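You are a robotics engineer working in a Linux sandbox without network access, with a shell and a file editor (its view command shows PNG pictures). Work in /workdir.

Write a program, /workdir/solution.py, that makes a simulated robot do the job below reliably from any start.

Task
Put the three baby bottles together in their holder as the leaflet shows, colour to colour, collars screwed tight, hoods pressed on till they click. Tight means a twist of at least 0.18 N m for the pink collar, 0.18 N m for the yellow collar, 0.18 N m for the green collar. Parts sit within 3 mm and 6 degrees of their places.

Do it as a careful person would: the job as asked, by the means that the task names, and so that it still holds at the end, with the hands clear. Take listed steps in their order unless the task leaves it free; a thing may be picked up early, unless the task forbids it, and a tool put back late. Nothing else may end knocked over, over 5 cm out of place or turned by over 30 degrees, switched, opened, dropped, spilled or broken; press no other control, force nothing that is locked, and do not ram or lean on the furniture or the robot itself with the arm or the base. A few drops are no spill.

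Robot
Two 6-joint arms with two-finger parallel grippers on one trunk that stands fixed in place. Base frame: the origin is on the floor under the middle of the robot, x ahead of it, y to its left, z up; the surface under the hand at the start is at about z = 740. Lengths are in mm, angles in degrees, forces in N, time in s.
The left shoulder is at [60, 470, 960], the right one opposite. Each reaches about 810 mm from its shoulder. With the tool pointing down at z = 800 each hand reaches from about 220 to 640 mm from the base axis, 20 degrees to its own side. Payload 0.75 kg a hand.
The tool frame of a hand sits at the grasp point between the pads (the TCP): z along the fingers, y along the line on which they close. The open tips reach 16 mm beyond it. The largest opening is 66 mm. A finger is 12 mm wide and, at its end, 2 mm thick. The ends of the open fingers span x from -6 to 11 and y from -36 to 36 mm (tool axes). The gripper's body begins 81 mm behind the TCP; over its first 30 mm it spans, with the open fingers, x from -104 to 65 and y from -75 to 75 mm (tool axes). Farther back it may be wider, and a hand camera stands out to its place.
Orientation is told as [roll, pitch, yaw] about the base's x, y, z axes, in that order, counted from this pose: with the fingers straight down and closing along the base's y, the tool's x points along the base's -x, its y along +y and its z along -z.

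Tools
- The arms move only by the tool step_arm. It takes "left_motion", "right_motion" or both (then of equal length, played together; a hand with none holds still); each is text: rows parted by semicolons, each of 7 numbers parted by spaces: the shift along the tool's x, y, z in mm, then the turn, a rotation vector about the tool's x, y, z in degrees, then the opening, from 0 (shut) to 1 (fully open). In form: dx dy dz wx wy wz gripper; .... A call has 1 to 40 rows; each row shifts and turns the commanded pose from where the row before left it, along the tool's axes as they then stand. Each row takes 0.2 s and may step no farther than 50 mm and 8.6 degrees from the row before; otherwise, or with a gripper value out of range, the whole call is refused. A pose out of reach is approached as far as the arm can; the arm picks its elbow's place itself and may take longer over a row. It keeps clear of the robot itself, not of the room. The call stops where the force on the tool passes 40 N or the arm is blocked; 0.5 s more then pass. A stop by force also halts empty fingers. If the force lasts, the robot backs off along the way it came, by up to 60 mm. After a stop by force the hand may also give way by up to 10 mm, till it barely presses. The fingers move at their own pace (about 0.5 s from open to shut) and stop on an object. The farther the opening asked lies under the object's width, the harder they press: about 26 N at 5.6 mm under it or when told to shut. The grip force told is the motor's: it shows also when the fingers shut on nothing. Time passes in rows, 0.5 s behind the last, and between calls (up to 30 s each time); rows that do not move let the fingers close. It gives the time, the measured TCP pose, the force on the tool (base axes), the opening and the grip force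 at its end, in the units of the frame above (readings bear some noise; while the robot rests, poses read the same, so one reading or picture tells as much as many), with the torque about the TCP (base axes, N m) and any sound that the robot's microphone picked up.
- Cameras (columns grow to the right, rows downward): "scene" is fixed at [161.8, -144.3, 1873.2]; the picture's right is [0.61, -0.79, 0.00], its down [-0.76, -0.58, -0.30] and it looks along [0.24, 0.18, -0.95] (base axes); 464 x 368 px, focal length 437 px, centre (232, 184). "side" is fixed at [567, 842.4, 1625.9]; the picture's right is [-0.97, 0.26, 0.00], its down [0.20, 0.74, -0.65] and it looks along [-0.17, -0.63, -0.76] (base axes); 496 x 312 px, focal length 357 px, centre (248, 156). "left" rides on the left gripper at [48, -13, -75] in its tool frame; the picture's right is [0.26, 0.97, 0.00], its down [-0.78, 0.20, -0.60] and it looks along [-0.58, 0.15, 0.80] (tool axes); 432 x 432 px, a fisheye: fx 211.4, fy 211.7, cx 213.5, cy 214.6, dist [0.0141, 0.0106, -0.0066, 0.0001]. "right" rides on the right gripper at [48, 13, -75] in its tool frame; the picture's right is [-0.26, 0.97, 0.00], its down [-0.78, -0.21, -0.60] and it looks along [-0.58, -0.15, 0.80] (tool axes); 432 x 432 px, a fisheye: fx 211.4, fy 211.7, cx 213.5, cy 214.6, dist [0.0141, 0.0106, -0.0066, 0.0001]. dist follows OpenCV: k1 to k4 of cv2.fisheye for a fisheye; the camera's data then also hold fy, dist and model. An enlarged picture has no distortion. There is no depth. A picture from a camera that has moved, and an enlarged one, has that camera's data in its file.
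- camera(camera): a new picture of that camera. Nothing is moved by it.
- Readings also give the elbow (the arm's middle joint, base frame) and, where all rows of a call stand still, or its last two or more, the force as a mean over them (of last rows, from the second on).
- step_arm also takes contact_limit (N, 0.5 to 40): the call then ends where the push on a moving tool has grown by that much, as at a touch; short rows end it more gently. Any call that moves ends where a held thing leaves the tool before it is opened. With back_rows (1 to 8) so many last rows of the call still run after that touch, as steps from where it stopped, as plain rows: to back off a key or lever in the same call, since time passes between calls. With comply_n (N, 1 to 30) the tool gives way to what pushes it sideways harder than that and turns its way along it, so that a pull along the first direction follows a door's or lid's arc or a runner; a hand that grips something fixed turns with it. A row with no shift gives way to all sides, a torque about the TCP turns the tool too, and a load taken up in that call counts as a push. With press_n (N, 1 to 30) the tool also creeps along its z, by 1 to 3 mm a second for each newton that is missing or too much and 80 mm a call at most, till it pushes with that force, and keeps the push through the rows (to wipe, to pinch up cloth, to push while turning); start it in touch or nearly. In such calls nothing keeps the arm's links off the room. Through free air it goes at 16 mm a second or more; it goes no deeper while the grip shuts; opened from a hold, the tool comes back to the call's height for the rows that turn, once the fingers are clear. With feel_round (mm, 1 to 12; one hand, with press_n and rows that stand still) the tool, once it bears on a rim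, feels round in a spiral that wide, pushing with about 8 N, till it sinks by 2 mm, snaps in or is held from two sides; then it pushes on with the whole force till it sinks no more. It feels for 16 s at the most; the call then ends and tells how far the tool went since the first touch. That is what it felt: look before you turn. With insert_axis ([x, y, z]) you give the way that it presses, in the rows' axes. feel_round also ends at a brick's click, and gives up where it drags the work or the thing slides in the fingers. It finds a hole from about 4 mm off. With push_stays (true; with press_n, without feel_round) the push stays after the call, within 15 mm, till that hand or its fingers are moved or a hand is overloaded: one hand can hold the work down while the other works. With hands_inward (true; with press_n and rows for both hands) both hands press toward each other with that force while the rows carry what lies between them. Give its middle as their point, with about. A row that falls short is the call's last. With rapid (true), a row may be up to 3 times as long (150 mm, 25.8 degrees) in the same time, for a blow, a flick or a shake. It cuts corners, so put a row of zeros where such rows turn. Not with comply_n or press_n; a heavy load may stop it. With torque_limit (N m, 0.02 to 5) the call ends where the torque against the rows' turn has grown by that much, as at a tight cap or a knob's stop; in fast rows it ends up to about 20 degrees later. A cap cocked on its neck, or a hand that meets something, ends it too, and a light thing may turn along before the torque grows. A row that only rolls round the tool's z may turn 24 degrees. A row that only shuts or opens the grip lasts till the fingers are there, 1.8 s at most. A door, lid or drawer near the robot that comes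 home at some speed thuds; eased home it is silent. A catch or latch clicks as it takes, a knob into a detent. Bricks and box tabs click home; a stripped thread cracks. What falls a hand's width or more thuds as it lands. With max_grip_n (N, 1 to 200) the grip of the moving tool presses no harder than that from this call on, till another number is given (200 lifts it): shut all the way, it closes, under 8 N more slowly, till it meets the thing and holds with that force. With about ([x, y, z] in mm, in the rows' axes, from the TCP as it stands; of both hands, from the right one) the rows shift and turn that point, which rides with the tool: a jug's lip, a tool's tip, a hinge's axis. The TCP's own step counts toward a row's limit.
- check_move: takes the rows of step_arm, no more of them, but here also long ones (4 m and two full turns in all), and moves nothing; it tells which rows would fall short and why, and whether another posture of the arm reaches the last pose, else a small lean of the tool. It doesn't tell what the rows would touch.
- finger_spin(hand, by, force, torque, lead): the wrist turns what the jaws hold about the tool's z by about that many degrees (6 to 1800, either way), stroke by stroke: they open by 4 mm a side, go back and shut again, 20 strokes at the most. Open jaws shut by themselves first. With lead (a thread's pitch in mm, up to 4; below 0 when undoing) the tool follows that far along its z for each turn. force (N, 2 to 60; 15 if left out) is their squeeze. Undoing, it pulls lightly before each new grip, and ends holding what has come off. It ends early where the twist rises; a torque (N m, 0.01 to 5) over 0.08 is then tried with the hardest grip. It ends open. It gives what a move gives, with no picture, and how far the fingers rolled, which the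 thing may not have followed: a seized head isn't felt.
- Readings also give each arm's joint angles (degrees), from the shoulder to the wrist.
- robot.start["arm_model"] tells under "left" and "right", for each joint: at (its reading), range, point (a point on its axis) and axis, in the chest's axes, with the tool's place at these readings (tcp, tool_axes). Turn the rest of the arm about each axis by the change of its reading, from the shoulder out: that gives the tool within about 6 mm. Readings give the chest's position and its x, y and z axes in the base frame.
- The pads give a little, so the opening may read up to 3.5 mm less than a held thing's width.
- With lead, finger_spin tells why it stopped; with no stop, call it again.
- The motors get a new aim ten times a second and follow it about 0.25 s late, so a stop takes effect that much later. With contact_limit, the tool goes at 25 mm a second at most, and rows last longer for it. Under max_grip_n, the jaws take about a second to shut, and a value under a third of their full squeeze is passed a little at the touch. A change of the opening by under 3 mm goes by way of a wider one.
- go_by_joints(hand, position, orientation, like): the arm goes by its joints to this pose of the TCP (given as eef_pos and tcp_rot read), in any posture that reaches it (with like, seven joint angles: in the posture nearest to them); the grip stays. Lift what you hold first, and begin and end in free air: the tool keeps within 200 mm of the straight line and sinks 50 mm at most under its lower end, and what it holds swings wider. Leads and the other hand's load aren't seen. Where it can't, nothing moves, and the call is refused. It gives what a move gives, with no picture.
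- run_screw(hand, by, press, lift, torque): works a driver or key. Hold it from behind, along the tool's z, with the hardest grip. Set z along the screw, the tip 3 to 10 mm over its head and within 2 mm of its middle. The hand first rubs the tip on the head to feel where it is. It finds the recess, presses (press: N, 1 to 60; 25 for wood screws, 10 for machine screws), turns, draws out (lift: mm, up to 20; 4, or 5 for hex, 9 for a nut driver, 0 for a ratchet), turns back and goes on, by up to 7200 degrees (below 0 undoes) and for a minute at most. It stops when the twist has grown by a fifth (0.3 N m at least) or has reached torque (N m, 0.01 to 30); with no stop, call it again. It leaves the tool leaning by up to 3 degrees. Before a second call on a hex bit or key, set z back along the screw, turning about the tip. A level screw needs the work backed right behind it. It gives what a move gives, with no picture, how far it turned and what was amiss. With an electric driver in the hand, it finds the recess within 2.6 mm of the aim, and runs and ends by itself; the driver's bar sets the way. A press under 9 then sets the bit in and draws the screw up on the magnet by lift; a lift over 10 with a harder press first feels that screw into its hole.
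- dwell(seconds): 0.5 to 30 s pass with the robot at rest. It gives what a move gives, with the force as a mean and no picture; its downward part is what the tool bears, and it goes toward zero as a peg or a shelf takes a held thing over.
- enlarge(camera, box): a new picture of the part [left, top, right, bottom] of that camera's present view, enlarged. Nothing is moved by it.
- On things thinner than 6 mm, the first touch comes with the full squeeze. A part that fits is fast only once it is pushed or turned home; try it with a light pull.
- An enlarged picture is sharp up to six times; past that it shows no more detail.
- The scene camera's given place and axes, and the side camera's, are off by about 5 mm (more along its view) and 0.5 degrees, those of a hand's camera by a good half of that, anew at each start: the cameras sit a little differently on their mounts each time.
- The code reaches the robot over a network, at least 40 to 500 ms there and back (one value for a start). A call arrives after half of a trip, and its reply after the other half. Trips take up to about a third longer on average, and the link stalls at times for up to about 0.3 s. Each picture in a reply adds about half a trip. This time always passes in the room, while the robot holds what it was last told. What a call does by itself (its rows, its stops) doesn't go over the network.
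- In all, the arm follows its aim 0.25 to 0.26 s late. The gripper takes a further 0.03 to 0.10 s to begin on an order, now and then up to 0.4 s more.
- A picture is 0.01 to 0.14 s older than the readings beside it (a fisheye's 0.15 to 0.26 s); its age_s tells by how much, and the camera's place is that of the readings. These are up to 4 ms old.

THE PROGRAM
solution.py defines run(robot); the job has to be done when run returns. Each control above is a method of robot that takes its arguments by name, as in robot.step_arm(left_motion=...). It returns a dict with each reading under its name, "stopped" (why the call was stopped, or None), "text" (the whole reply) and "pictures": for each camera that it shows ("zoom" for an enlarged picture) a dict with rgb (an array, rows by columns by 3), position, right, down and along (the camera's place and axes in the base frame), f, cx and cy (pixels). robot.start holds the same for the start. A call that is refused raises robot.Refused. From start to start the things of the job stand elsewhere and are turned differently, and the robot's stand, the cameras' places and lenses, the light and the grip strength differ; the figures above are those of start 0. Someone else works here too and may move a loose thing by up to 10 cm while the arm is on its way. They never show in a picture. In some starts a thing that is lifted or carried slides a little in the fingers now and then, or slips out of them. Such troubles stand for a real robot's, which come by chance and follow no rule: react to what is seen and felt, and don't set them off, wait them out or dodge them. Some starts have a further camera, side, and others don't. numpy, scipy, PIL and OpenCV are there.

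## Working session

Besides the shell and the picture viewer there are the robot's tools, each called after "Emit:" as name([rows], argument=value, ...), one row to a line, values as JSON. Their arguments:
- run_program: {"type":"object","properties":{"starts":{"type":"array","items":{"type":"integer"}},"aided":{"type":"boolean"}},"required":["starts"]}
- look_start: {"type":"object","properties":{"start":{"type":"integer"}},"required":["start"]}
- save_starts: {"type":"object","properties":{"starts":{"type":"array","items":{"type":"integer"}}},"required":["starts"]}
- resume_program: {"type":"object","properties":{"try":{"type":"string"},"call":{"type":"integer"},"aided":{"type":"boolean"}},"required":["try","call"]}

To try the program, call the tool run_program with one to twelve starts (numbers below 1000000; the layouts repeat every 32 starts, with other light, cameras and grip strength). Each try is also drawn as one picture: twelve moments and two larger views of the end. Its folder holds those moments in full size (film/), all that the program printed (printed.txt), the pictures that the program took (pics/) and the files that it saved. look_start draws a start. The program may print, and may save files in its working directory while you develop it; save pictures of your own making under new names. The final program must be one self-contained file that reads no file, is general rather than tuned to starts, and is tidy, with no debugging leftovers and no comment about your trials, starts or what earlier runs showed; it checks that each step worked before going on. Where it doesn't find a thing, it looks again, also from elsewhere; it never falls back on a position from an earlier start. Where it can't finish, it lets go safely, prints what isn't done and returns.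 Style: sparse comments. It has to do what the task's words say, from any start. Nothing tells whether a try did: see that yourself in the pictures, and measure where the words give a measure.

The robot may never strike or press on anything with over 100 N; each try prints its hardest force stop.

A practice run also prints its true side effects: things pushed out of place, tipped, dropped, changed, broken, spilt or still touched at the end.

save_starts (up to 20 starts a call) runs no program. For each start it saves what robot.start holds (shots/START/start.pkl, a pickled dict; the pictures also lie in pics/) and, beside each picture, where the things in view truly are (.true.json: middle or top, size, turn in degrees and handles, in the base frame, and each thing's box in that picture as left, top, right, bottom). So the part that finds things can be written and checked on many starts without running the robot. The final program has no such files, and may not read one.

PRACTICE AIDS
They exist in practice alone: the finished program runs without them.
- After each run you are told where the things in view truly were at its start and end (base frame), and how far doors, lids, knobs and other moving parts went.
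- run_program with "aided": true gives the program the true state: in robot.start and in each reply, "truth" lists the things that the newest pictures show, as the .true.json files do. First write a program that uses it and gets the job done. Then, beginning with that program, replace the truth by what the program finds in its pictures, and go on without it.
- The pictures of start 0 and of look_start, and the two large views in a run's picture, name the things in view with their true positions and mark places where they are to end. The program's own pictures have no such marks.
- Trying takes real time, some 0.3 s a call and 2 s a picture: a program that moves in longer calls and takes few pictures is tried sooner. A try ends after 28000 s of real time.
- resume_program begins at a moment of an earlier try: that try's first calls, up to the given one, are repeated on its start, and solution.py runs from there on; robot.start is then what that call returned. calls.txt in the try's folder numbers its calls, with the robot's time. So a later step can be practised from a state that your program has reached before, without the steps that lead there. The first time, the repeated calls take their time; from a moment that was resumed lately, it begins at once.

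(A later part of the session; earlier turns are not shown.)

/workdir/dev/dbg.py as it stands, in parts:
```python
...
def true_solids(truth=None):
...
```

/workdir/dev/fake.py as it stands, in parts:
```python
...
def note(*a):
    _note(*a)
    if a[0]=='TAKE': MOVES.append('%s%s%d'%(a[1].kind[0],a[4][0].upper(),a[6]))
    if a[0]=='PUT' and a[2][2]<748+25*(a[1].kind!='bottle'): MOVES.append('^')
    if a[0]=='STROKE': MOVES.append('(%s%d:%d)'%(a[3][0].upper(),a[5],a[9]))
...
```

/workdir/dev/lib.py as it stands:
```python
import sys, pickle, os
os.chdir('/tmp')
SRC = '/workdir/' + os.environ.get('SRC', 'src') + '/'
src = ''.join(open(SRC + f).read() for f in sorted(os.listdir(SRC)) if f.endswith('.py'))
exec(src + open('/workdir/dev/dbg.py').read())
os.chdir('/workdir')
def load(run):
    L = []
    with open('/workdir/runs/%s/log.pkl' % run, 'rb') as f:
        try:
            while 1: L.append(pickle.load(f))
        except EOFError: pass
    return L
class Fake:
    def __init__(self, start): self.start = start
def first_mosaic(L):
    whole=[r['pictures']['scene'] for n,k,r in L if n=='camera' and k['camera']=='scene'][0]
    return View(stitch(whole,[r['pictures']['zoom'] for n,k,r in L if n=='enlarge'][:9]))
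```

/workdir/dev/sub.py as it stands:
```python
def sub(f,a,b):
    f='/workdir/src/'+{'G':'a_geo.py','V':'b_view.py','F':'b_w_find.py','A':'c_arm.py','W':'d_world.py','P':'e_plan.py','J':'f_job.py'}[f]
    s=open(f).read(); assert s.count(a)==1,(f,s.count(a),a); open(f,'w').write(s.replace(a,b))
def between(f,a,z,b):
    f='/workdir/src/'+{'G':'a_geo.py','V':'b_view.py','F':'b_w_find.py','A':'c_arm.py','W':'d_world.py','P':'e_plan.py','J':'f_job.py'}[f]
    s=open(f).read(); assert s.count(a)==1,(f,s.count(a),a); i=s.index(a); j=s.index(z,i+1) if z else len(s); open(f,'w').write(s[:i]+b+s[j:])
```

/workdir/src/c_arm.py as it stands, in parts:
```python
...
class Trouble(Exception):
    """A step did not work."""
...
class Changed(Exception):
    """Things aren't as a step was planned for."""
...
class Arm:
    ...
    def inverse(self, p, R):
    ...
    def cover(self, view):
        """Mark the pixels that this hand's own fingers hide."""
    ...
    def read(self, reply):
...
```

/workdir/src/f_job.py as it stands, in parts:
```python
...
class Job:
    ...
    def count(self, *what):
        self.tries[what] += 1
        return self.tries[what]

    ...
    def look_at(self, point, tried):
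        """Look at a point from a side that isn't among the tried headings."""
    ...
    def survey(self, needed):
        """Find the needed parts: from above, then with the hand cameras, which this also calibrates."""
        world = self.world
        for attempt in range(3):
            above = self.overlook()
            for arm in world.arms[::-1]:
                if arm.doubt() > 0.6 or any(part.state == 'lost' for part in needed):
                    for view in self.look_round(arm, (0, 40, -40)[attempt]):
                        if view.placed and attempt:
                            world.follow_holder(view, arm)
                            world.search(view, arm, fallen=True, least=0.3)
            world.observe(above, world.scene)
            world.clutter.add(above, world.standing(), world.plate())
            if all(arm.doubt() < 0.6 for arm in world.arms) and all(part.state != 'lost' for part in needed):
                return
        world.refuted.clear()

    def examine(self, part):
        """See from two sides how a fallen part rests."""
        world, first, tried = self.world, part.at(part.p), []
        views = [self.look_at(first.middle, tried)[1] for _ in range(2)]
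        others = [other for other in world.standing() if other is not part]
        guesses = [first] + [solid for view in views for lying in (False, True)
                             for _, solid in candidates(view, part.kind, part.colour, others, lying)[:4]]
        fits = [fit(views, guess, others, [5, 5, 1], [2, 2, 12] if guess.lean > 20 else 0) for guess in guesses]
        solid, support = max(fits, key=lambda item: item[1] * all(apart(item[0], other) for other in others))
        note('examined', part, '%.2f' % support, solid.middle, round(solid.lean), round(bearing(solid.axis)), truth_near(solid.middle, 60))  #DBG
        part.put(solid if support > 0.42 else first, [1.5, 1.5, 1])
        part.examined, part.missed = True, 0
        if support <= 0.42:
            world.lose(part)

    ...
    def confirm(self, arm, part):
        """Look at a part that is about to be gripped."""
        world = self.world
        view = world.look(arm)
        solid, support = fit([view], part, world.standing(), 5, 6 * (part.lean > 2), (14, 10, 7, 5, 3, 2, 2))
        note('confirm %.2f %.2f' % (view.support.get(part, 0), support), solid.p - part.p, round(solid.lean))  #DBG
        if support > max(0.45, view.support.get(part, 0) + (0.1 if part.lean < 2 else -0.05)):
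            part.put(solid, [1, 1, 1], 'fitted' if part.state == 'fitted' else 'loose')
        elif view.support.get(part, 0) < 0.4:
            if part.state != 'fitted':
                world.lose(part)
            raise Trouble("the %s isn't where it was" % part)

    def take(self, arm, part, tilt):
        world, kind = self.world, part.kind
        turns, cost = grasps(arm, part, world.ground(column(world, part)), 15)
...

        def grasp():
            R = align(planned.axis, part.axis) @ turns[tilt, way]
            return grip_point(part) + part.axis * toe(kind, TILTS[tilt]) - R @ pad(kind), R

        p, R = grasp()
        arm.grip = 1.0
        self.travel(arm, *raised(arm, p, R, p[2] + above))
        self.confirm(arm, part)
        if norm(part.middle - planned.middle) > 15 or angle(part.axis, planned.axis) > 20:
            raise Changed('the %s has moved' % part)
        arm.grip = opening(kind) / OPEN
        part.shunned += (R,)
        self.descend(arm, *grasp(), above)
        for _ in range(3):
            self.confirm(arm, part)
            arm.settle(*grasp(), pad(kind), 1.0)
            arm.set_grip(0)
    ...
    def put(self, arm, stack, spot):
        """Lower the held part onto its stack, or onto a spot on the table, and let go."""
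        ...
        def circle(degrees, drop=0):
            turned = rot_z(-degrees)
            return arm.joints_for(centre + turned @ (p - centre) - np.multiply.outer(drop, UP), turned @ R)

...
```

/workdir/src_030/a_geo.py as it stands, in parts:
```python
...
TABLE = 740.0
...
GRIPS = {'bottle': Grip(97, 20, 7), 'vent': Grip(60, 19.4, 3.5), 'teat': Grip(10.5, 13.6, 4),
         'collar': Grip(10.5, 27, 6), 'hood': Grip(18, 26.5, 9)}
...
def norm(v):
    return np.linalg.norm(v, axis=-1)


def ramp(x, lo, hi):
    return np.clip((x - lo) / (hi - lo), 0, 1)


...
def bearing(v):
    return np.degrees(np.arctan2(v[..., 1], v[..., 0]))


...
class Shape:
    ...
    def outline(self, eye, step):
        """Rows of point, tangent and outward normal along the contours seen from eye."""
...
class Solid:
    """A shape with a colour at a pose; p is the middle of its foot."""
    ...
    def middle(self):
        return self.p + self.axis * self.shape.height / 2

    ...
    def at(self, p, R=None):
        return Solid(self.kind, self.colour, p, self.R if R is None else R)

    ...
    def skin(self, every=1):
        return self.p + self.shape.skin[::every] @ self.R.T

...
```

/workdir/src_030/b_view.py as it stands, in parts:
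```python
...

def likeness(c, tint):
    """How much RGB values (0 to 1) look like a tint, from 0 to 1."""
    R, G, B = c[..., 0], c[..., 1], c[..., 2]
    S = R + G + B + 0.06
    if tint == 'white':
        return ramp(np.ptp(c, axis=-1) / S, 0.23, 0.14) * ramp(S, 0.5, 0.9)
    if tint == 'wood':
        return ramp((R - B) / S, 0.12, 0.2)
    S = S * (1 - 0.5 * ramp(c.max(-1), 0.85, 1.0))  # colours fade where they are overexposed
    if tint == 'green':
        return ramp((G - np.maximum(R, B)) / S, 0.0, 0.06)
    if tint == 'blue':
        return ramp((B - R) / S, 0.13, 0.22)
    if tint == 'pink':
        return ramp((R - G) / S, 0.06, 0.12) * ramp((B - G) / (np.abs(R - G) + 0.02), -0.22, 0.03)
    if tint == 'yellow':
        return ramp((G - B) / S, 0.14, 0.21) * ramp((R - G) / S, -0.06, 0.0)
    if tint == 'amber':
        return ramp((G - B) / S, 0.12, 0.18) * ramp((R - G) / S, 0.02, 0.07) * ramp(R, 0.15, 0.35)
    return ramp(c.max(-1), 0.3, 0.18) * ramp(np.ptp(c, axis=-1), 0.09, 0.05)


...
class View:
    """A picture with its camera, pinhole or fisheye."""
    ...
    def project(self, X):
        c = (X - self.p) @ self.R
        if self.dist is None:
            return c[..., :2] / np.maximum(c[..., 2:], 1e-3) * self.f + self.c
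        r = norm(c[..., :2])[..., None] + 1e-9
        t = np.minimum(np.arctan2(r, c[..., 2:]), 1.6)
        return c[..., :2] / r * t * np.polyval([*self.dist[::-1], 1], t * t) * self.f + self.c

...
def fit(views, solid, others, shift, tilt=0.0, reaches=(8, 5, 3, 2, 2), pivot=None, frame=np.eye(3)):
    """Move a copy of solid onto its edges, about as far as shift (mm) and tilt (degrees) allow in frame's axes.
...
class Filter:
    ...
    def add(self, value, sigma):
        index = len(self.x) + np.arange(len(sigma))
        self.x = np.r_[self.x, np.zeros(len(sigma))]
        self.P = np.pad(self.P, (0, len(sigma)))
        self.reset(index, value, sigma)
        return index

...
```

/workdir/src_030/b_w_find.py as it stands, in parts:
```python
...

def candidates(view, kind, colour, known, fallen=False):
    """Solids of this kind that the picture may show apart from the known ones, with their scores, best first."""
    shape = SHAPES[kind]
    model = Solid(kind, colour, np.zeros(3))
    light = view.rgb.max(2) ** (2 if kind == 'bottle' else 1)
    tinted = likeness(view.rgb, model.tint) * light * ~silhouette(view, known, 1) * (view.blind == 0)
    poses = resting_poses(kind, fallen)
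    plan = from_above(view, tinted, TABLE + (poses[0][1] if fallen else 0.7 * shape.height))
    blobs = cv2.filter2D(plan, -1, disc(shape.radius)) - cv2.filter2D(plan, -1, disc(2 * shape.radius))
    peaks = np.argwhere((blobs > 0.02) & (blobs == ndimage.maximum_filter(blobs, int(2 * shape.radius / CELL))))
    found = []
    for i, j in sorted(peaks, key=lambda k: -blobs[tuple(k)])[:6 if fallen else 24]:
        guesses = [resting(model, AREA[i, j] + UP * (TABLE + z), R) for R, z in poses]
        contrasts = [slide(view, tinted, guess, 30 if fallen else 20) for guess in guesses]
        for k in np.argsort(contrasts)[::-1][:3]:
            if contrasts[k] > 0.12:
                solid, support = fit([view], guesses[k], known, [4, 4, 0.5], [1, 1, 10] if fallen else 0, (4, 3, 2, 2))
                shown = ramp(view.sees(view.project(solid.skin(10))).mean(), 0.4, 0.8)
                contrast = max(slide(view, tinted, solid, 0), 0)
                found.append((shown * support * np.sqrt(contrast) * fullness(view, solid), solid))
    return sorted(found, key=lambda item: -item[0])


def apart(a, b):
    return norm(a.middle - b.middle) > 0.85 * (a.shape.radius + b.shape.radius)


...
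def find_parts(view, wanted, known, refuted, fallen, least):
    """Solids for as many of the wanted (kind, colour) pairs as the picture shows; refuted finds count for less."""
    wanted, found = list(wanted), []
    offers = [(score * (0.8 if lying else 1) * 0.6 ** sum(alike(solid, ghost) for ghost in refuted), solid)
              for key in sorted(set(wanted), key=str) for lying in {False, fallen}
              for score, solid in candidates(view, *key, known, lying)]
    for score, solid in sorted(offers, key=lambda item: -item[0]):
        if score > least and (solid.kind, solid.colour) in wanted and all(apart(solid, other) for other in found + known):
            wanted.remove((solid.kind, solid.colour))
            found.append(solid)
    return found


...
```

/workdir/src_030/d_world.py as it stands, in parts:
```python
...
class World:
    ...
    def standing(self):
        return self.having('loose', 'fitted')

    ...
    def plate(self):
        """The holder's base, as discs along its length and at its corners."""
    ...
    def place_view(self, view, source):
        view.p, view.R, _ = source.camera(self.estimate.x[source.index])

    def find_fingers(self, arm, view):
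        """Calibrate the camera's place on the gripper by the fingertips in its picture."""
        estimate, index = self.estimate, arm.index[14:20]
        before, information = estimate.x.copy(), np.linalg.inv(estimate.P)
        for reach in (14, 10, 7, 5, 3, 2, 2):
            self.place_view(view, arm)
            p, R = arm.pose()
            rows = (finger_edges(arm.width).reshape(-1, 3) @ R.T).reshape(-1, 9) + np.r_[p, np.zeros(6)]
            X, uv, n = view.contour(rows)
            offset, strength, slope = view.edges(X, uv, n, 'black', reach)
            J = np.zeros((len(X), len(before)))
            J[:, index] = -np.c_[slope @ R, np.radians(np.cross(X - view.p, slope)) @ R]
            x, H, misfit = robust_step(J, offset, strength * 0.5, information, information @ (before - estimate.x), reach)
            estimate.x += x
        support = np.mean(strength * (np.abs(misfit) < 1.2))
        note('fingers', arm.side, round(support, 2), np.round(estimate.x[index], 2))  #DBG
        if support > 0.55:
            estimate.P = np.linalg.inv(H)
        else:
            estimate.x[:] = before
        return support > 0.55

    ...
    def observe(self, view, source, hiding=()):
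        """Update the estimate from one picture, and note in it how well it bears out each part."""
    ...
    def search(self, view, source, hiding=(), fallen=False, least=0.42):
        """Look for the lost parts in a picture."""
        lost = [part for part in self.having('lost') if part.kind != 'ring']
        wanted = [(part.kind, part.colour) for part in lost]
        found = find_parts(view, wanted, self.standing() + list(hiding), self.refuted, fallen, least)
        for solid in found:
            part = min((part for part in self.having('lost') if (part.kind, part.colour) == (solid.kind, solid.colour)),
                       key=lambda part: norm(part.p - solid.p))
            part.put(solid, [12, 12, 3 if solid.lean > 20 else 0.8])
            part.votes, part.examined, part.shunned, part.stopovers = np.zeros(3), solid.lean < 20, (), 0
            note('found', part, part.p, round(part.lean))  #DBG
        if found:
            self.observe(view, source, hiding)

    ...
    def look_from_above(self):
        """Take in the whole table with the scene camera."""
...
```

View /tmp/m.png

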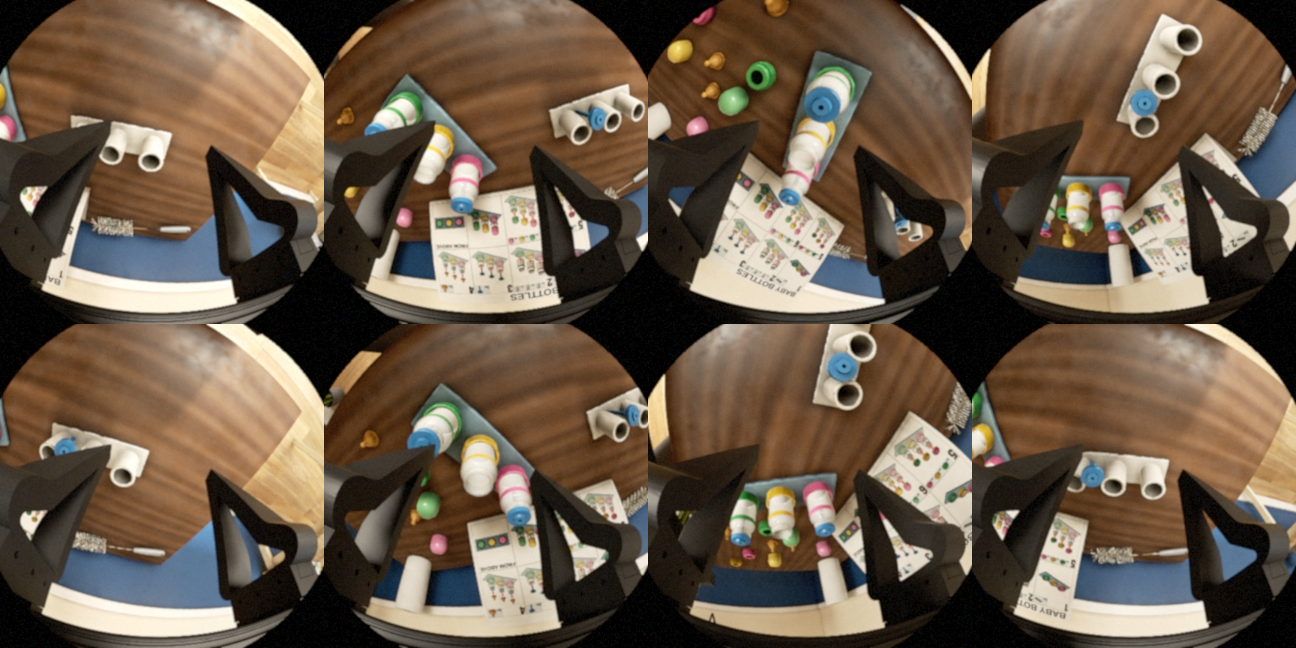

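```bash
cd /workdir; python3 - <<'E'
import json,cv2,numpy as np,glob
fs=[f for f in sorted(glob.glob('runs/030_start17/pics/*_left.png')) if 456<int(f.split('/')[-1][:3])<560][:12]
print([f.split('/')[-1][:3] for f in fs])
ims=[cv2.resize(cv2.imread(f),(300,300)) for f in fs]
ims=[(255*(i/255.)**0.7).astype(np.uint8) for i in ims]
cv2.imwrite('/tmp/m.png',np.vstack([np.hstack(ims[k:k+4]) for k in (0,4,8)]))
E
```

```text
['457', '460', '482', '484', '486', '489', '509', '511', '513', '516', '518', '520']
```

View /tmp/m.png

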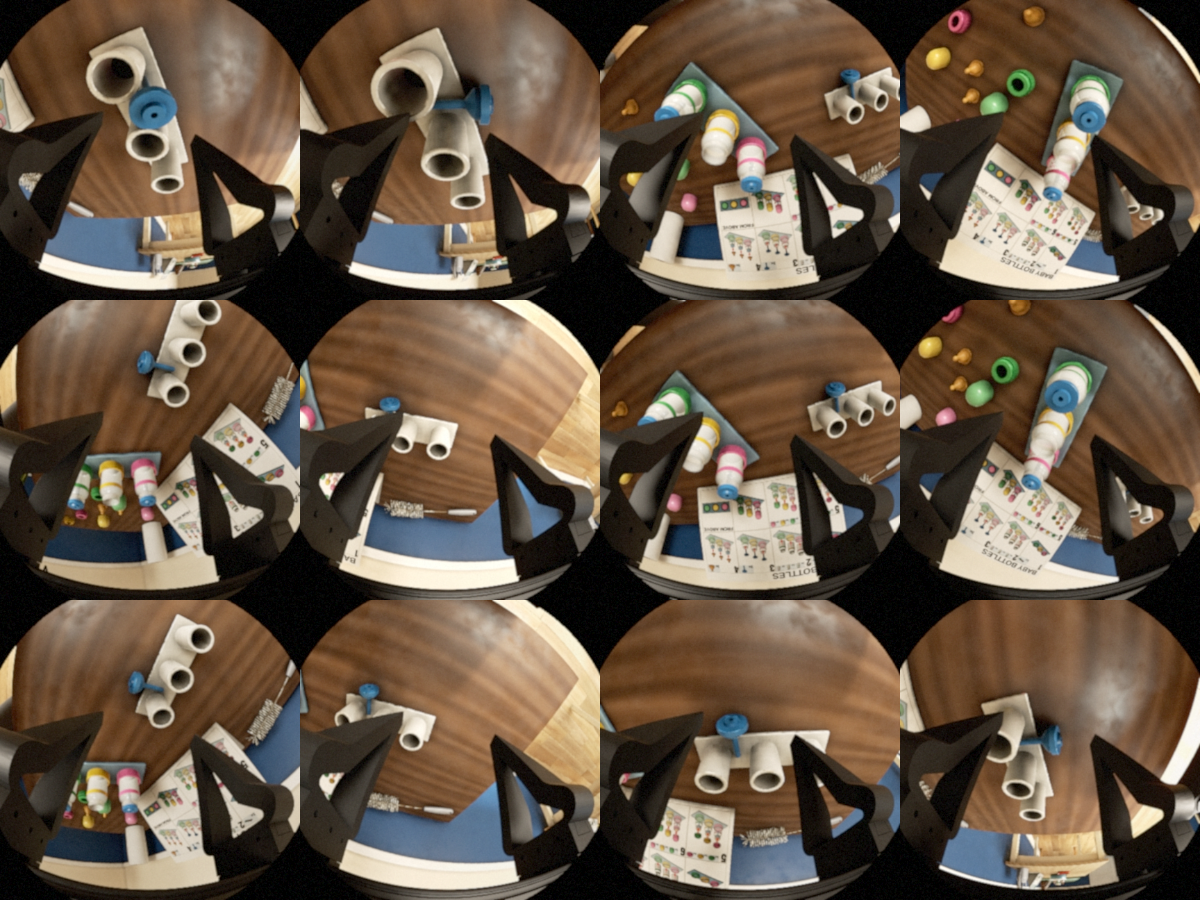

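```bash
cd /workdir; cat runs/030_start17/pics/335_left.json; echo; cat runs/030_start17/pics/007_zoom.json; echo; cat dev/replay.py
```

```text
{"position": [370.2, 449.1, 924.7], "right": [-0.1988, 0.9793, 0.0386], "down": [0.7753, 0.133, 0.6174], "along": [0.5995, 0.1527, -0.7856], "f": 211.4, "cx": 213.5, "cy": 214.6, "fy": 211.7, "dist": [0.0141, 0.0106, -0.0066, 0.0001], "model": "fisheye", "age_s": 0.222}
{"position": [570.2, -206.7, 1862.5], "right": [0.7136, 0.7005, 0.0], "down": [0.67, -0.6825, -0.2921], "along": [-0.2046, 0.2084, -0.9564], "f": 1128.2, "cx": 699.0, "cy": 554.4, "age_s": 0.093}
# exec this; replay(run, n) runs the present src on the log's first n calls and gives the Job
exec(open('/workdir/dev/lib.py').read())
class End(BaseException): pass
class Log:
    Refused=type("Refused",(Exception,),{})
    def __init__(s,L,n): s.start=L[0][2]; s.L=L[1:n+1]
    def __getattr__(s,name):
        def call(**k):
            if not s.L or s.L[0][0]!=name: raise End
            Tap.n+=1; r=s.L.pop(0)[2]; Tap.truth=r.get('truth') or Tap.truth; return r
        return call
_sketch=sketch; sketch=lambda *a:None
def replay(run,n):
    Tap.n=0; job=Job(Log(load(run),n))
    try: job.run()
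    except End: pass
    print('replayed to',Tap.n); return job
def ground_picture(w):
    g=w.ground(); return np.dstack([g.clutter-740,(g.clutter-740)*3,(g.tight-740)*3]).clip(0,255)[::-1,::-1].astype(np.uint8)
```

```bash
cd /workdir; export OMP_NUM_THREADS=1 OPENBLAS_NUM_THREADS=1; cat > dev/picplay.py <<'E'
# exec this; serves the pictures of a run without log to a World
exec(open('/workdir/dev/lib.py').read())
import json,glob
sketch_=sketch; sketch=lambda *a:None
class Pics:
    Refused=type("Refused",(Exception,),{})
    def __init__(s,run,n): s.dir='/workdir/runs/%s/pics/'%run; s.start=pickle.load(open('/workdir/shots/%d/start.pkl'%n,'rb')); s.w=World(s)
    def pic(s,n):
        f,=glob.glob(s.dir+'%03d_*.png'%n); return f.split('_')[-1][:-4],dict(json.load(open(f[:-3]+'json')),rgb=cv2.imread(f)[...,::-1].copy())
    def camera(s,**k): s.n+=1; name,p=s.pic(s.n-1); return {'pictures':{name:p}}
    enlarge=camera
    def above(s,n): s.n=n; return s.w.look_from_above()
    def stand(s,n,width=66):
        name,p=s.pic(n); arm=s.w.arms[name=='right']; v=View(p); R=v.R@arm.mount[1].T
        arm.q=arm.inverse(v.p-R@arm.mount[0],R); arm.width=width; s.n=n; return arm,v
    def look(s,n,width=66): return s.w.look(s.stand(n,width)[0])
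    def view(s,n,width=66):
        arm,v=s.stand(n,width); s.w.place_view(v,arm); arm.cover(v); return v
E
cat > /tmp/t17.py <<'E'
exec(open('/workdir/dev/picplay.py').read())
P=Pics('030_start17',17); w=P.w; above=P.above(6)
for n in (18,21,23,28,30,33,36): P.look(n)
w.observe(above,w.scene); w.clutter.add(above,w.standing(),w.plate())
print([(str(p),p.p.round(),p.state) for p in w.parts if p.kind=='vent'])
V={n:P.view(n) for n in (142,173,201,233,264,291,320,335,337,339,371,457,460,518,520)}
pickle.dump((V,[(p.kind,p.colour,p.p.copy(),p.R) for p in w.standing()]),open('/tmp/v17.pkl','wb'))
E
python3 /tmp/t17.py; cut -c1-200 /tmp/trace.txt | grep -E "vent|seen"
```

```text
[('vent', array([588., 424., 740.]), 'loose'), ('vent', array([345., 433., 740.]), 'loose'), ('vent', array([488., 413., 742.]), 'loose')]
[0] seen 0.5 True 
[0] seen 0.5 True pr:99 yr:95 gr:69
[0] found vent [588.5 424.4 740. ] 0
[0] found vent [345.4 436.6 740. ] 0
[0] seen 0.5 True pr:98 yr:94 gr:68  b:92  b:86  v:73  v:78  t:81  t:71  t:63 pc:87 yc:89 gc:72 ph:99 yh:100 gh:97
[0] seen 5.34 True pr:79 yr:90  t:56  t:80  t:67 pc:85 yc:68 gc:76 ph:96 yh:74 gh:95
[0] seen 0.73 True pr:86 yr:86 gr:54  b:89  b:79  v:57  t:68 gc:73 gh:100
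[0] seen 0.37 True pr:80  t:72  t:79  t:76 pc:78 yc:70 gc:73 ph:95 yh:71 gh:98
[0] seen 5.34 True pr:89 yr:76 gr:48  b:96  v:70  t:90 ph:88 gh:90
[0] seen 0.34 True pr:90 yr:76 gr:49  b:96  b:87  v:70  t:89 ph:88 gh:85
[0] seen 0.53 True pr:84 yr:81 gr:35  b:93  v:44  t:76  t:90  t:88 pc:62 gc:72 yh:57 gh:100
[0] seen 0.37 True pr:83 yr:77 gr:68  b:93  b:86  v:81  v:39  t:89  t:72 pc:71 gc:86 ph:79 yh:56 gh:97
[0] found vent [488.6 412.7 740. ] 0
[0] seen 0.29 True pr:83 yr:77 gr:68  b:93  b:86  v:81  v:34  v:67  t:89  t:72 pc:71 gc:86 ph:79 yh:57 gh:99
[0] seen 0.32 True pr:71  b:97  b:85  b:95  v:76  v:78
[0] seen 0.5 True pr:98 yr:94 gr:69  b:92  b:86  b:87  v:73  v:78  v:40  t:80  t:71  t:63 pc:87 yc:89 gc:73 ph:99 yh:100 gh:97
```

```bash
cd /workdir; export OMP_NUM_THREADS=1 OPENBLAS_NUM_THREADS=1; cat > /tmp/t17b.py <<'E'
exec(open('/workdir/dev/picplay.py').read())
V,S=pickle.load(open('/tmp/v17.pkl','rb')); T=np.array([491,408,780.]); WIDE=(14,10,7,5,3,2,2)
first=Solid('vent',None,[488,413,742])
d=lambda s,u:'%.2f %s lean %.0f/%.0f'%(u,np.round(s.middle-T),s.lean,bearing(s.axis))
for n,v in V.items():
    c=[x for l in (False,True) for x in candidates(v,'vent',None,[],l) if norm(x[1].middle-T)<45][:2]
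    print(n,'up',d(*fit([v],first,[],5,0,WIDE)),'| loose',d(*fit([v],first,[],6,10,WIDE,60)),'| cand',[d(s,u) for u,s in c])
for a,b in ((335,337),(337,339),(233,335),(371,337),(518,520)):
    vs=[V[a],V[b]]; G=[first]+[s for v in vs for l in (False,True) for _,s in candidates(v,'vent',None,[],l)[:4] if norm(s.middle-T)<60]
    print(a,b,len(G),'firm',d(*max((fit(vs,g,[],[5,5,1],[2,2,12] if g.lean>20 else 0) for g in G),key=lambda x:x[1])),'| loose',*[d(*x) for x in sorted((fit(vs,g,[],6,10,WIDE,60) for g in G),key=lambda x:-x[1])[:3]])
E
python3 /tmp/t17b.py
```

```text
142 up 0.00 [-3.  5. -4.] lean 0/0 | loose 0.00 [-3.  5. -4.] lean 0/0 | cand []
173 up 0.00 [-3.  5. -4.] lean 0/0 | loose 0.00 [-3.  5. -4.] lean 0/0 | cand []
201 up 0.37 [-3.  4. -3.] lean 0/70 | loose 0.63 [ 1. -1. -2.] lean 14/120 | cand ['0.13 [-1.  2. -6.] lean 0/33', '0.21 [ 28. -33.  -5.] lean 162/75']
233 up 0.38 [-5.  6. -2.] lean 0/157 | loose 0.55 [-2. -0.  1.] lean 18/119 | cand ['0.27 [-6.  9. -6.] lean 0/106', '0.12 [ 2. 30. -5.] lean 162/63']
264 up 0.00 [-3.  5. -4.] lean 0/0 | loose 0.00 [-3.  5. -4.] lean 0/0 | cand []
291 up 0.44 [-4.  7.  1.] lean 0/97 | loose 0.64 [ 0. -1. -1.] lean 14/118 | cand ['0.12 [-0.  4. -6.] lean 0/95', '0.21 [ 27. -30.  -5.] lean 162/67']
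320 up 0.48 [-3.  5. -1.] lean 0/137 | loose 0.70 [ 1. -0. -3.] lean 15/117 | cand ['0.33 [-0.  5. -6.] lean 0/131']
335 up 0.49 [-10.   6.   5.] lean 0/156 | loose 0.57 [-5.  1.  3.] lean 12/109 | cand ['0.10 [ 3.  5. -6.] lean 0/113', '0.28 [ 32. -10. -27.] lean 76/37']
337 up 0.35 [-5.  4.  1.] lean 0/-160 | loose 0.44 [-1.  1. -0.] lean 9/167 | cand ['0.23 [-1. -8. -6.] lean 0/122']
339 up 0.24 [-6. 11. -5.] lean 0/97 | loose 0.43 [-4.  3. -2.] lean 14/113 | cand ['0.12 [-7. 13. -6.] lean 0/85']
371 up 0.42 [-5.  7. -0.] lean 0/34 | loose 0.51 [-1.  0.  1.] lean 18/119 | cand ['0.27 [-3.  9. -6.] lean 0/136', '0.11 [ 8. 29. -5.] lean 162/42']
457 up 0.42 [-5.  7. -1.] lean 0/50 | loose 0.50 [-1. -0.  1.] lean 18/117 | cand ['0.24 [-3.  9. -6.] lean 0/171', '0.14 [  3.  18. -26.] lean 76/98']
460 up 0.07 [-7.  6.  2.] lean 0/-173 | loose 0.06 [-11.   7.   3.] lean 12/-21 | cand ['0.05 [-17.  -6.  -6.] lean 0/12', '0.26 [-11.  14. -27.] lean 75/175']
518 up 0.07 [5. 1. 0.] lean 0/148 | loose 0.19 [-2.  2. -5.] lean 10/89 | cand ['0.31 [-26.  -2.  -5.] lean 162/-147', '0.30 [-26.  -2.  -5.] lean 162/-147']
520 up 0.03 [-2.  4. -3.] lean 0/97 | loose 0.03 [ 0.  5. -1.] lean 16/-165 | cand ['0.04 [-26. -30.  -6.] lean 0/134', '0.32 [-14.  -1. -26.] lean 76/-171']
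335 337 4 firm 0.32 [-5.  5. -1.] lean 0/128 | loose 0.55 [-2.  1.  1.] lean 13/123 0.47 [-2.  1.  1.] lean 13/122 0.45 [-2.  1.  1.] lean 13/122
337 339 3 firm 0.26 [-5.  3. -3.] lean 0/169 | loose 0.46 [-2. -0.  1.] lean 15/117 0.46 [-2. -0.  1.] lean 15/116 0.40 [-2.  0.  1.] lean 13/122
233 335 6 firm 0.36 [-5.  6. -1.] lean 0/-134 | loose 0.58 [-2. -1.  2.] lean 18/119 0.58 [-2. -1.  2.] lean 18/119 0.57 [-2. -1.  2.] lean 18/119
371 337 5 firm 0.32 [-5.  6. -1.] lean 0/-179 | loose 0.47 [-1. -0.  1.] lean 18/119 0.47 [-1. -0.  1.] lean 18/119 0.21 [  0. -10.  -7.] lean 12/145
518 520 8 firm 0.67 [-14.  -3. -25.] lean 80/-173 | loose 0.64 [-14.  -3. -24.] lean 80/-173 0.63 [-14.  -3. -24.] lean 80/-173 0.34 [-26.  -0.   3.] lean 147/-159
```

```bash
cd /workdir; export OMP_NUM_THREADS=1 OPENBLAS_NUM_THREADS=1; python3 - <<'E'
exec(open('dev/sub.py').read())
sub('F', "def candidates(view, kind, colour, known, fallen=False):", '''def propped(views, solid, others):
    """The fit of a part that may rest on or lean against something."""
    solid, support = fit(views, solid, others, 6, 10, FAR_REACHES, GRIPS[solid.kind].height)
    return solid, support * (-3 < solid.skin(3)[:, 2].min() - TABLE < 16)


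def candidates(view, kind, colour, known, fallen=False):''')
sub('F', """                shown = ramp(view.sees""", """                if support < 0.6 and not fallen and kind in GRIPS:
                    solid, support = max((solid, support), propped([view], solid, known),
                                         key=lambda item: item[1] - 0.12 * (item[0] is not solid))
                shown = ramp(view.sees""")
sub('F', """(score * (0.8 if lying else 1) * 0.6""", """(score * (0.8 if solid.lean > 2 else 1) * 0.6""")
sub('V', "def likeness(c, tint):", "FAR_REACHES = (14, 10, 7, 5, 3, 2, 2)\n\n\ndef likeness(c, tint):")
sub('W', "        for reach in (14, 10, 7, 5, 3, 2, 2):", "        for reach in FAR_REACHES:")
sub('W', """            part.put(solid, [12, 12, 3 if solid.lean > 20 else 0.8])
            part.votes, part.examined, part.shunned, part.stopovers = np.zeros(3), solid.lean < 20, (), 0
""", """            part.put(solid, [12, 12, 3 if solid.lean > 2 else 0.8])
            part.votes, part.examined, part.shunned, part.stopovers = np.zeros(3), solid.lean < 2, (), 0
""")
between('J', '''        """See from two sides how a fallen part rests."""''', "        note('examined'", '''        """See from two sides how a fallen or propped part rests."""
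        world, first, tried = self.world, part.at(part.p), []
        views = [self.look_at(first.middle, tried)[1] for _ in range(2)]
        others = [other for other in world.standing() if other is not part]
        guesses = [first] + [solid for view in views for lying in (False, True)
                             for _, solid in candidates(view, part.kind, part.colour, others, lying)[:4]]
        level = [fit(views, guess, others, [5, 5, 1], [2, 2, 12]) if guess.lean > 20 else
                 fit(views, guess.at(np.r_[guess.middle[:2], TABLE], np.eye(3)), others, [5, 5, 1]) for guess in guesses]
        level, askew = (max(fits, key=lambda item: item[1] * all(apart(item[0], other) for other in others))
                        for fits in (level, [propped(views, guess, others) for guess in guesses]))
        solid, support = askew if askew[1] > level[1] + 0.08 else level
''')
sub('J', '''        """Look at a part that is about to be gripped."""''', '''        """Look at a part that is about to be gripped; gives how well the picture bears it out."""''')
sub('J', "6 * (part.lean > 2), (14, 10, 7, 5, 3, 2, 2))", "6 * (part.lean > 2), FAR_REACHES)")
sub('J', """            raise Trouble("the %s isn't where it was" % part)

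    def take""", """            raise Trouble("the %s isn't where it was" % part)
        return max(support, view.support.get(part, 0))

    def take""")
sub('J', """        self.confirm(arm, part)
        if norm(part.middle - planned.middle)""", """        if self.confirm(arm, part) < 0.5 and part.lean < 2 and self.count('faint', part) == 1:
            part.examined = False
            raise Changed('the %s needs a closer look' % part)
        if norm(part.middle - planned.middle)""")
E
cat dev/scores.py; cat dev/vieweval.py | head -30; python3 /tmp/t17.py; cut -c1-200 /tmp/trace.txt | grep -E "found"  | grep -v " 0$"; python3 /tmp/t17b.py | cut -d'|' -f3 | head -15
```

```text
exec(open('/workdir/dev/lib.py').read())
import glob
class Rep:
    def __init__(s,L): s.start=L[0][2]; s.q=[r for n,k,r in L if n in('camera','enlarge')]
    def camera(s,**k): return s.q.pop(0)
    enlarge=camera
sketch=lambda *a:None
kinds=sys.argv[2:]
for f in sorted(glob.glob('/tmp/mos/*.pkl'))[int(sys.argv[1])::2]:
    L=pickle.load(open(f,'rb')); w=World(Rep(L)); T=true_solids(L[0][2]['truth'])+true_solids([r for n,k,r in L if n=='camera'][0]['truth'])
    w.search=lambda *a,**k:None; v=w.look_from_above(); out=[]
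    for kind in kinds:
        good,bad={},[0,0]
        for col in (COLOURS if kind in('collar','hood') else [None]):
            for lying in (False,True):
                for sc,s in candidates(v,kind,col,w.standing(),lying):
                    t=[t for t in T if t.kind==kind and (col is None or t.colour==col) and norm((t.middle-s.middle)[:2])<25]
                    if t and lying==(t[0].tilt>30): k=tuple(np.round(t[0].middle[:2]/20)); good[k]=max(good.get(k,0),sc)
                    elif not t: bad[lying]=max(bad[lying],sc)
        out.append('%s %s / %.2f %.2f'%(kind[0],' '.join('%.2f'%x for x in sorted(good.values())),*bad))
    print(f[9:-4],' | '.join(out),flush=True)
exec(open('/workdir/dev/lib.py').read())
for run in sys.argv[1:]:
    L=load(run); R={}
    for n,side,p,Rm,blind,ss in pickle.load(open('/tmp/vs_%s.pkl'%run,'rb')):
        v=View(L[n][2]['pictures'][side]); v.p,v.R,v.blind=p,Rm,blind; S=[Solid(*s[:4]) for s in ss]
        for s,t in zip(S,ss):
            if t[4] is not None and v.pixel_size(s.middle)<0.8 and s.kind!='ring' and len(v.outline(s,S)[0])>40:
                f,sup=fit([v],s,[o for o in S if o is not s],1,0.3,(4,2,2)); R.setdefault(s.kind+('*' if t[4]=='held' else ''),[]).append((sup,norm(f.p-s.p)))
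    print(run,*['%s %d:%.2f/%.2f/%.1f'%(k,len(v),*np.percentile(np.array(v)[:,0],[10,50]),np.percentile(np.array(v)[:,1],90)) for k,v in sorted(R.items())])
[('vent', array([587., 424., 740.]), 'loose'), ('vent', array([345., 433., 740.]), 'loose'), ('vent', array([487., 413., 742.]), 'loose')]
[0] found bottle [494.4 293.2 743. ] 1
 cand []
 cand []
 cand ['0.32 [ 1. -2. -3.] lean 14/120', '0.21 [ 29. -33.  -5.] lean 162/77']
 cand ['0.36 [-2. -0.  1.] lean 17/119', '0.12 [-13.  26.  -5.] lean 164/106']
 cand []
 cand ['0.32 [ 1. -1. -2.] lean 14/118', '0.21 [ 28. -30.  -5.] lean 162/75']
 cand ['0.56 [ 1. -0. -4.] lean 14/117']
 cand ['0.10 [ 4. -0. -3.] lean 16/128', '0.28 [ 32. -10. -26.] lean 75/31']
 cand ['0.23 [-1. -8. -6.] lean 0/117']
 cand ['0.26 [-4.  4. -2.] lean 14/114']
 cand ['0.32 [-1.  0.  1.] lean 18/119', '0.10 [ 7. 30. -5.] lean 162/38']
 cand ['0.33 [-1.  0.  1.] lean 18/118', '0.13 [ 7. 28. -5.] lean 161/49']
 cand ['0.05 [-17.  -6.  -6.] lean 0/62', '0.26 [-11.  14. -27.] lean 75/175']
 cand ['0.32 [-26.  -2.  -5.] lean 162/-147', '0.31 [-26.  -1.  -5.] lean 162/-146']
 cand ['0.06 [-41. -11.  -6.] lean 0/107', '0.32 [-14.  -1. -26.] lean 75/-170']
```

```bash
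cd /workdir; export OMP_NUM_THREADS=1 OPENBLAS_NUM_THREADS=1; python3 - <<'E'
exec(open('dev/sub.py').read())
sub('F', """(score * (0.8 if solid.lean > 2 else 1) * 0.6""", """(score * (0.8 if lying else 1) * 0.6""")
sub('W', """            part.put(solid, [12, 12, 3 if solid.lean > 2 else 0.8])
            part.votes, part.examined, part.shunned, part.stopovers = np.zeros(3), solid.lean < 2, (), 0
""", """            part.votes, part.examined, part.shunned, part.stopovers = np.zeros(3), solid.lean < 0.1, (), 0
            part.put(solid, [12, 12, 0.8 if part.examined else 3])
""")
E
cat > /tmp/t17c.py <<'E'
exec(open('/workdir/dev/picplay.py').read())
T=np.array([491,408,780.]); d=lambda s,u:'%.2f %s lean %.0f/%.0f'%(u,np.round(s.middle-T),s.lean,bearing(s.axis))
ims=[]
for n in (6,146,175,204):
    P=Pics('030_start17',17); w=P.w; w.search=lambda *a,**k:None; v=P.above(n)
    c=[x for l in (False,True) for x in candidates(v,'vent',None,w.standing(),l) if norm(x[1].middle-T)<45][:4]
    print(n,[d(s,u) for u,s in c]); u=v.project(T).astype(int)
    im=cv2.resize((v.rgb[u[1]-40:u[1]+40,u[0]-40:u[0]+40,::-1]*255).astype(np.uint8),None,fx=4,fy=4,interpolation=cv2.INTER_CUBIC)
    if c:
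        for x in v.outline(c[0][1],[])[1]: cv2.circle(im,tuple(np.round((x-u+40.5)*4).astype(int)),1,(0,0,255),-1)
    ims.append(im)
cv2.imwrite('/tmp/m.png',np.hstack(ims))
E
python3 /tmp/t17c.py
```

```text
6 ['0.36 [-1.  4. -5.] lean 16/120', '0.27 [-12.  43.  -5.] lean 162/-44']
146 ['0.36 [ 0.  9. -4.] lean 16/122']
175 ['0.36 [ 0.  9. -4.] lean 16/122']
204 ['0.36 [ 0.  9. -4.] lean 16/121']
```

View /tmp/m.png

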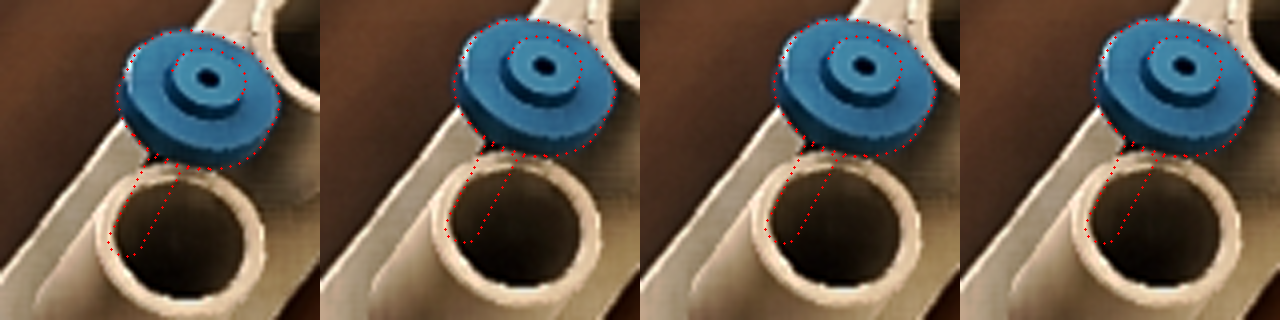

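```bash
cd /workdir; export OMP_NUM_THREADS=1 OPENBLAS_NUM_THREADS=1; python3 - <<'E'
exec(open('dev/sub.py').read())
sub('J', "world.search(view, arm, fallen=True, least=0.3)", "world.search(view, arm, fallen=True, least=0.4 - 0.1 * attempt)")
E
cat > dev/firstfind.py <<'E'
# what the first overhead look finds in each logged run: wrong finds, missing and unexamined parts
exec(open('/workdir/dev/lib.py').read())
import glob,time
class Rep:
    def __init__(s,L): s.start=L[0][2]; s.q=[r for n,k,r in L if n in('camera','enlarge')]
    def camera(s,**k): return s.q.pop(0)
    enlarge=camera
sketch=lambda *a:None
for f in sys.argv[1:]:
    with open(f,'rb') as h: L=[pickle.load(h) for _ in range(22)]
    w=World(Rep(L)); T=true_solids([r for n,k,r in L if n=='camera'][0]['truth']); t0=time.process_time(); w.look_from_above(); out=[]
    for p in w.parts[3:]:
        t=[t for t in T if t.kind==p.kind and norm((t.middle-p.middle)[:2])<28]
        if p.state=='lost': out.append('lost:%s'%p)
        elif not t: out.append('WRONG:%s%s'%(p,p.p.round()))
        elif not p.examined and t[0].tilt<5: out.append('look:%s(%d)'%(p,p.lean))
    print(f.split('/')[1][:3]+f.split('/')[1][9:],'%.0fs'%(time.process_time()-t0),*out,end='; ',flush=True)
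E
F=$(ls runs/02[789]_*/log.pkl); (python3 dev/firstfind.py $F > /tmp/new.txt 2>&1) & (SRC=src_029 python3 dev/firstfind.py $F > /tmp/old.txt 2>&1); wait; cat /tmp/old.txt; echo; echo; cat /tmp/new.txt
```

```text
02736 11s; 02743 12s; 02744 12s; 02745 11s; 02746 11s; 02764 13s lost:bottle; 02766 11s lost:bottle lost:bottle; 02769 11s; 02770 11s; 02774 10s; 02776 9s; 02777 10s; 028101 11s; 02865 11s; 02867 10s; 02868 10s; 02871 10s; 02872 11s; 02873 11s; 02874 11s; 02875 10s; 02876 10s; 02878 10s; 02879 10s lost:bottle lost:bottle; 029101 10s; 029103 11s; 029104 12s; 029108 11s; 029109 11s; 029133 11s; 02971 11s; 02972 11s; 02976 11s; 02978 9s; 02996 12s lost:bottle; 02998 11s; 

02736 13s; 02743 12s; 02744 15s; 02745 12s; 02746 12s; 02764 15s lost:bottle; 02766 11s look:bottle(0) look:bottle(0); 02769 12s; 02770 11s; 02774 12s; 02776 11s; 02777 12s; 028101 11s; 02865 11s; 02867 10s; 02868 13s; 02871 12s; 02872 13s; 02873 12s; 02874 12s; 02875 11s; 02876 12s; 02878 13s; 02879 12s lost:bottle lost:bottle; 029101 12s; 029103 12s; 029104 12s; 029108 13s; 029109 13s; 029133 13s; 02971 11s; 02972 12s; 02976 10s; 02978 11s; 02996 12s look:bottle(0); 02998 11s; 
```

```bash
cd /workdir; export OMP_NUM_THREADS=1 OPENBLAS_NUM_THREADS=1; python3 - <<'E'
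exec(open('dev/sub.py').read())
between('J', "        level = [fit(views, guess", "        note('examined'", '''        plain = [fit(views, guess, others, [5, 5, 1], [2, 2, 12] if guess.lean > 20 else 0) for guess in guesses]
        plain, askew = (max(fits, key=lambda item: item[1] * all(apart(item[0], other) for other in others))
                        for fits in (plain, [propped(views, guess, others) for guess in guesses]))
        solid, support = askew if askew[1] > plain[1] + 0.05 else plain
''')
E
sed -n '/def examine/,/def tell_bottles/p' src/f_job.py; (python3 dev/fake.py 5 2>&1 | uniq -c | tail -20) & (python3 dev/fake.py 10 2>&1 | uniq -c | tail -20); wait; dev/build.sh; cp -r src src_031
```

```text
    def examine(self, part):
        """See from two sides how a fallen or propped part rests."""
        world, first, tried = self.world, part.at(part.p), []
        views = [self.look_at(first.middle, tried)[1] for _ in range(2)]
        others = [other for other in world.standing() if other is not part]
        guesses = [first] + [solid for view in views for lying in (False, True)
                             for _, solid in candidates(view, part.kind, part.colour, others, lying)[:4]]
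        plain = [fit(views, guess, others, [5, 5, 1], [2, 2, 12] if guess.lean > 20 else 0) for guess in guesses]
        plain, askew = (max(fits, key=lambda item: item[1] * all(apart(item[0], other) for other in others))
                        for fits in (plain, [propped(views, guess, others) for guess in guesses]))
        solid, support = askew if askew[1] > plain[1] + 0.05 else plain
        note('examined', part, '%.2f' % support, solid.middle, round(solid.lean), round(bearing(solid.axis)), truth_near(solid.middle, 60))  #DBG
        part.put(solid if support > 0.42 else first, [1.5, 1.5, 1])
        part.examined, part.missed = True, 0
        if support <= 0.42:
            world.lose(part)

    def tell_bottles_apart(self):
      1 All three bottles are assembled.
      1 10 18 [6, 6, 6] calls 358 pics 110 sim 936s cpu 59s {} bL0 bL6 bL12 vL0 vL0 vL12 tR0 ^ tL6 tL0 tL18 cL0 (L0:290) (L0:245) (L0:70) cR6 ^ cL0 (L0:290) (L0:245) (L0:70) cL36 (L0:290) (L6:245) (L12:70) hR0 ^ hL0 hL12 hR36 ^ hL0
      1 All three bottles are assembled.
      1 5 18 [6, 6, 6] calls 400 pics 120 sim 1074s cpu 60s {'limit': (array([-37.,  64.,  20., -16.,  88.,  64.]), ['work', 'step', 'screw', 'unhand'])} bL6 bL18 bL0 vL0 vL12 vL41 tL6 tL0 tR18 ^ tL18 cL18 (L24:120) (L24:120) (L24:120) (L24:120) (L18:55) (L18:70) cR0 ^ cL0 (L0:290) (L0:245) (L0:70) cR0 ^ cL6 (L0:290) (L6:245) (L6:70) hL30 hR0 ^ hL0 hR0 ^ hL12
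```

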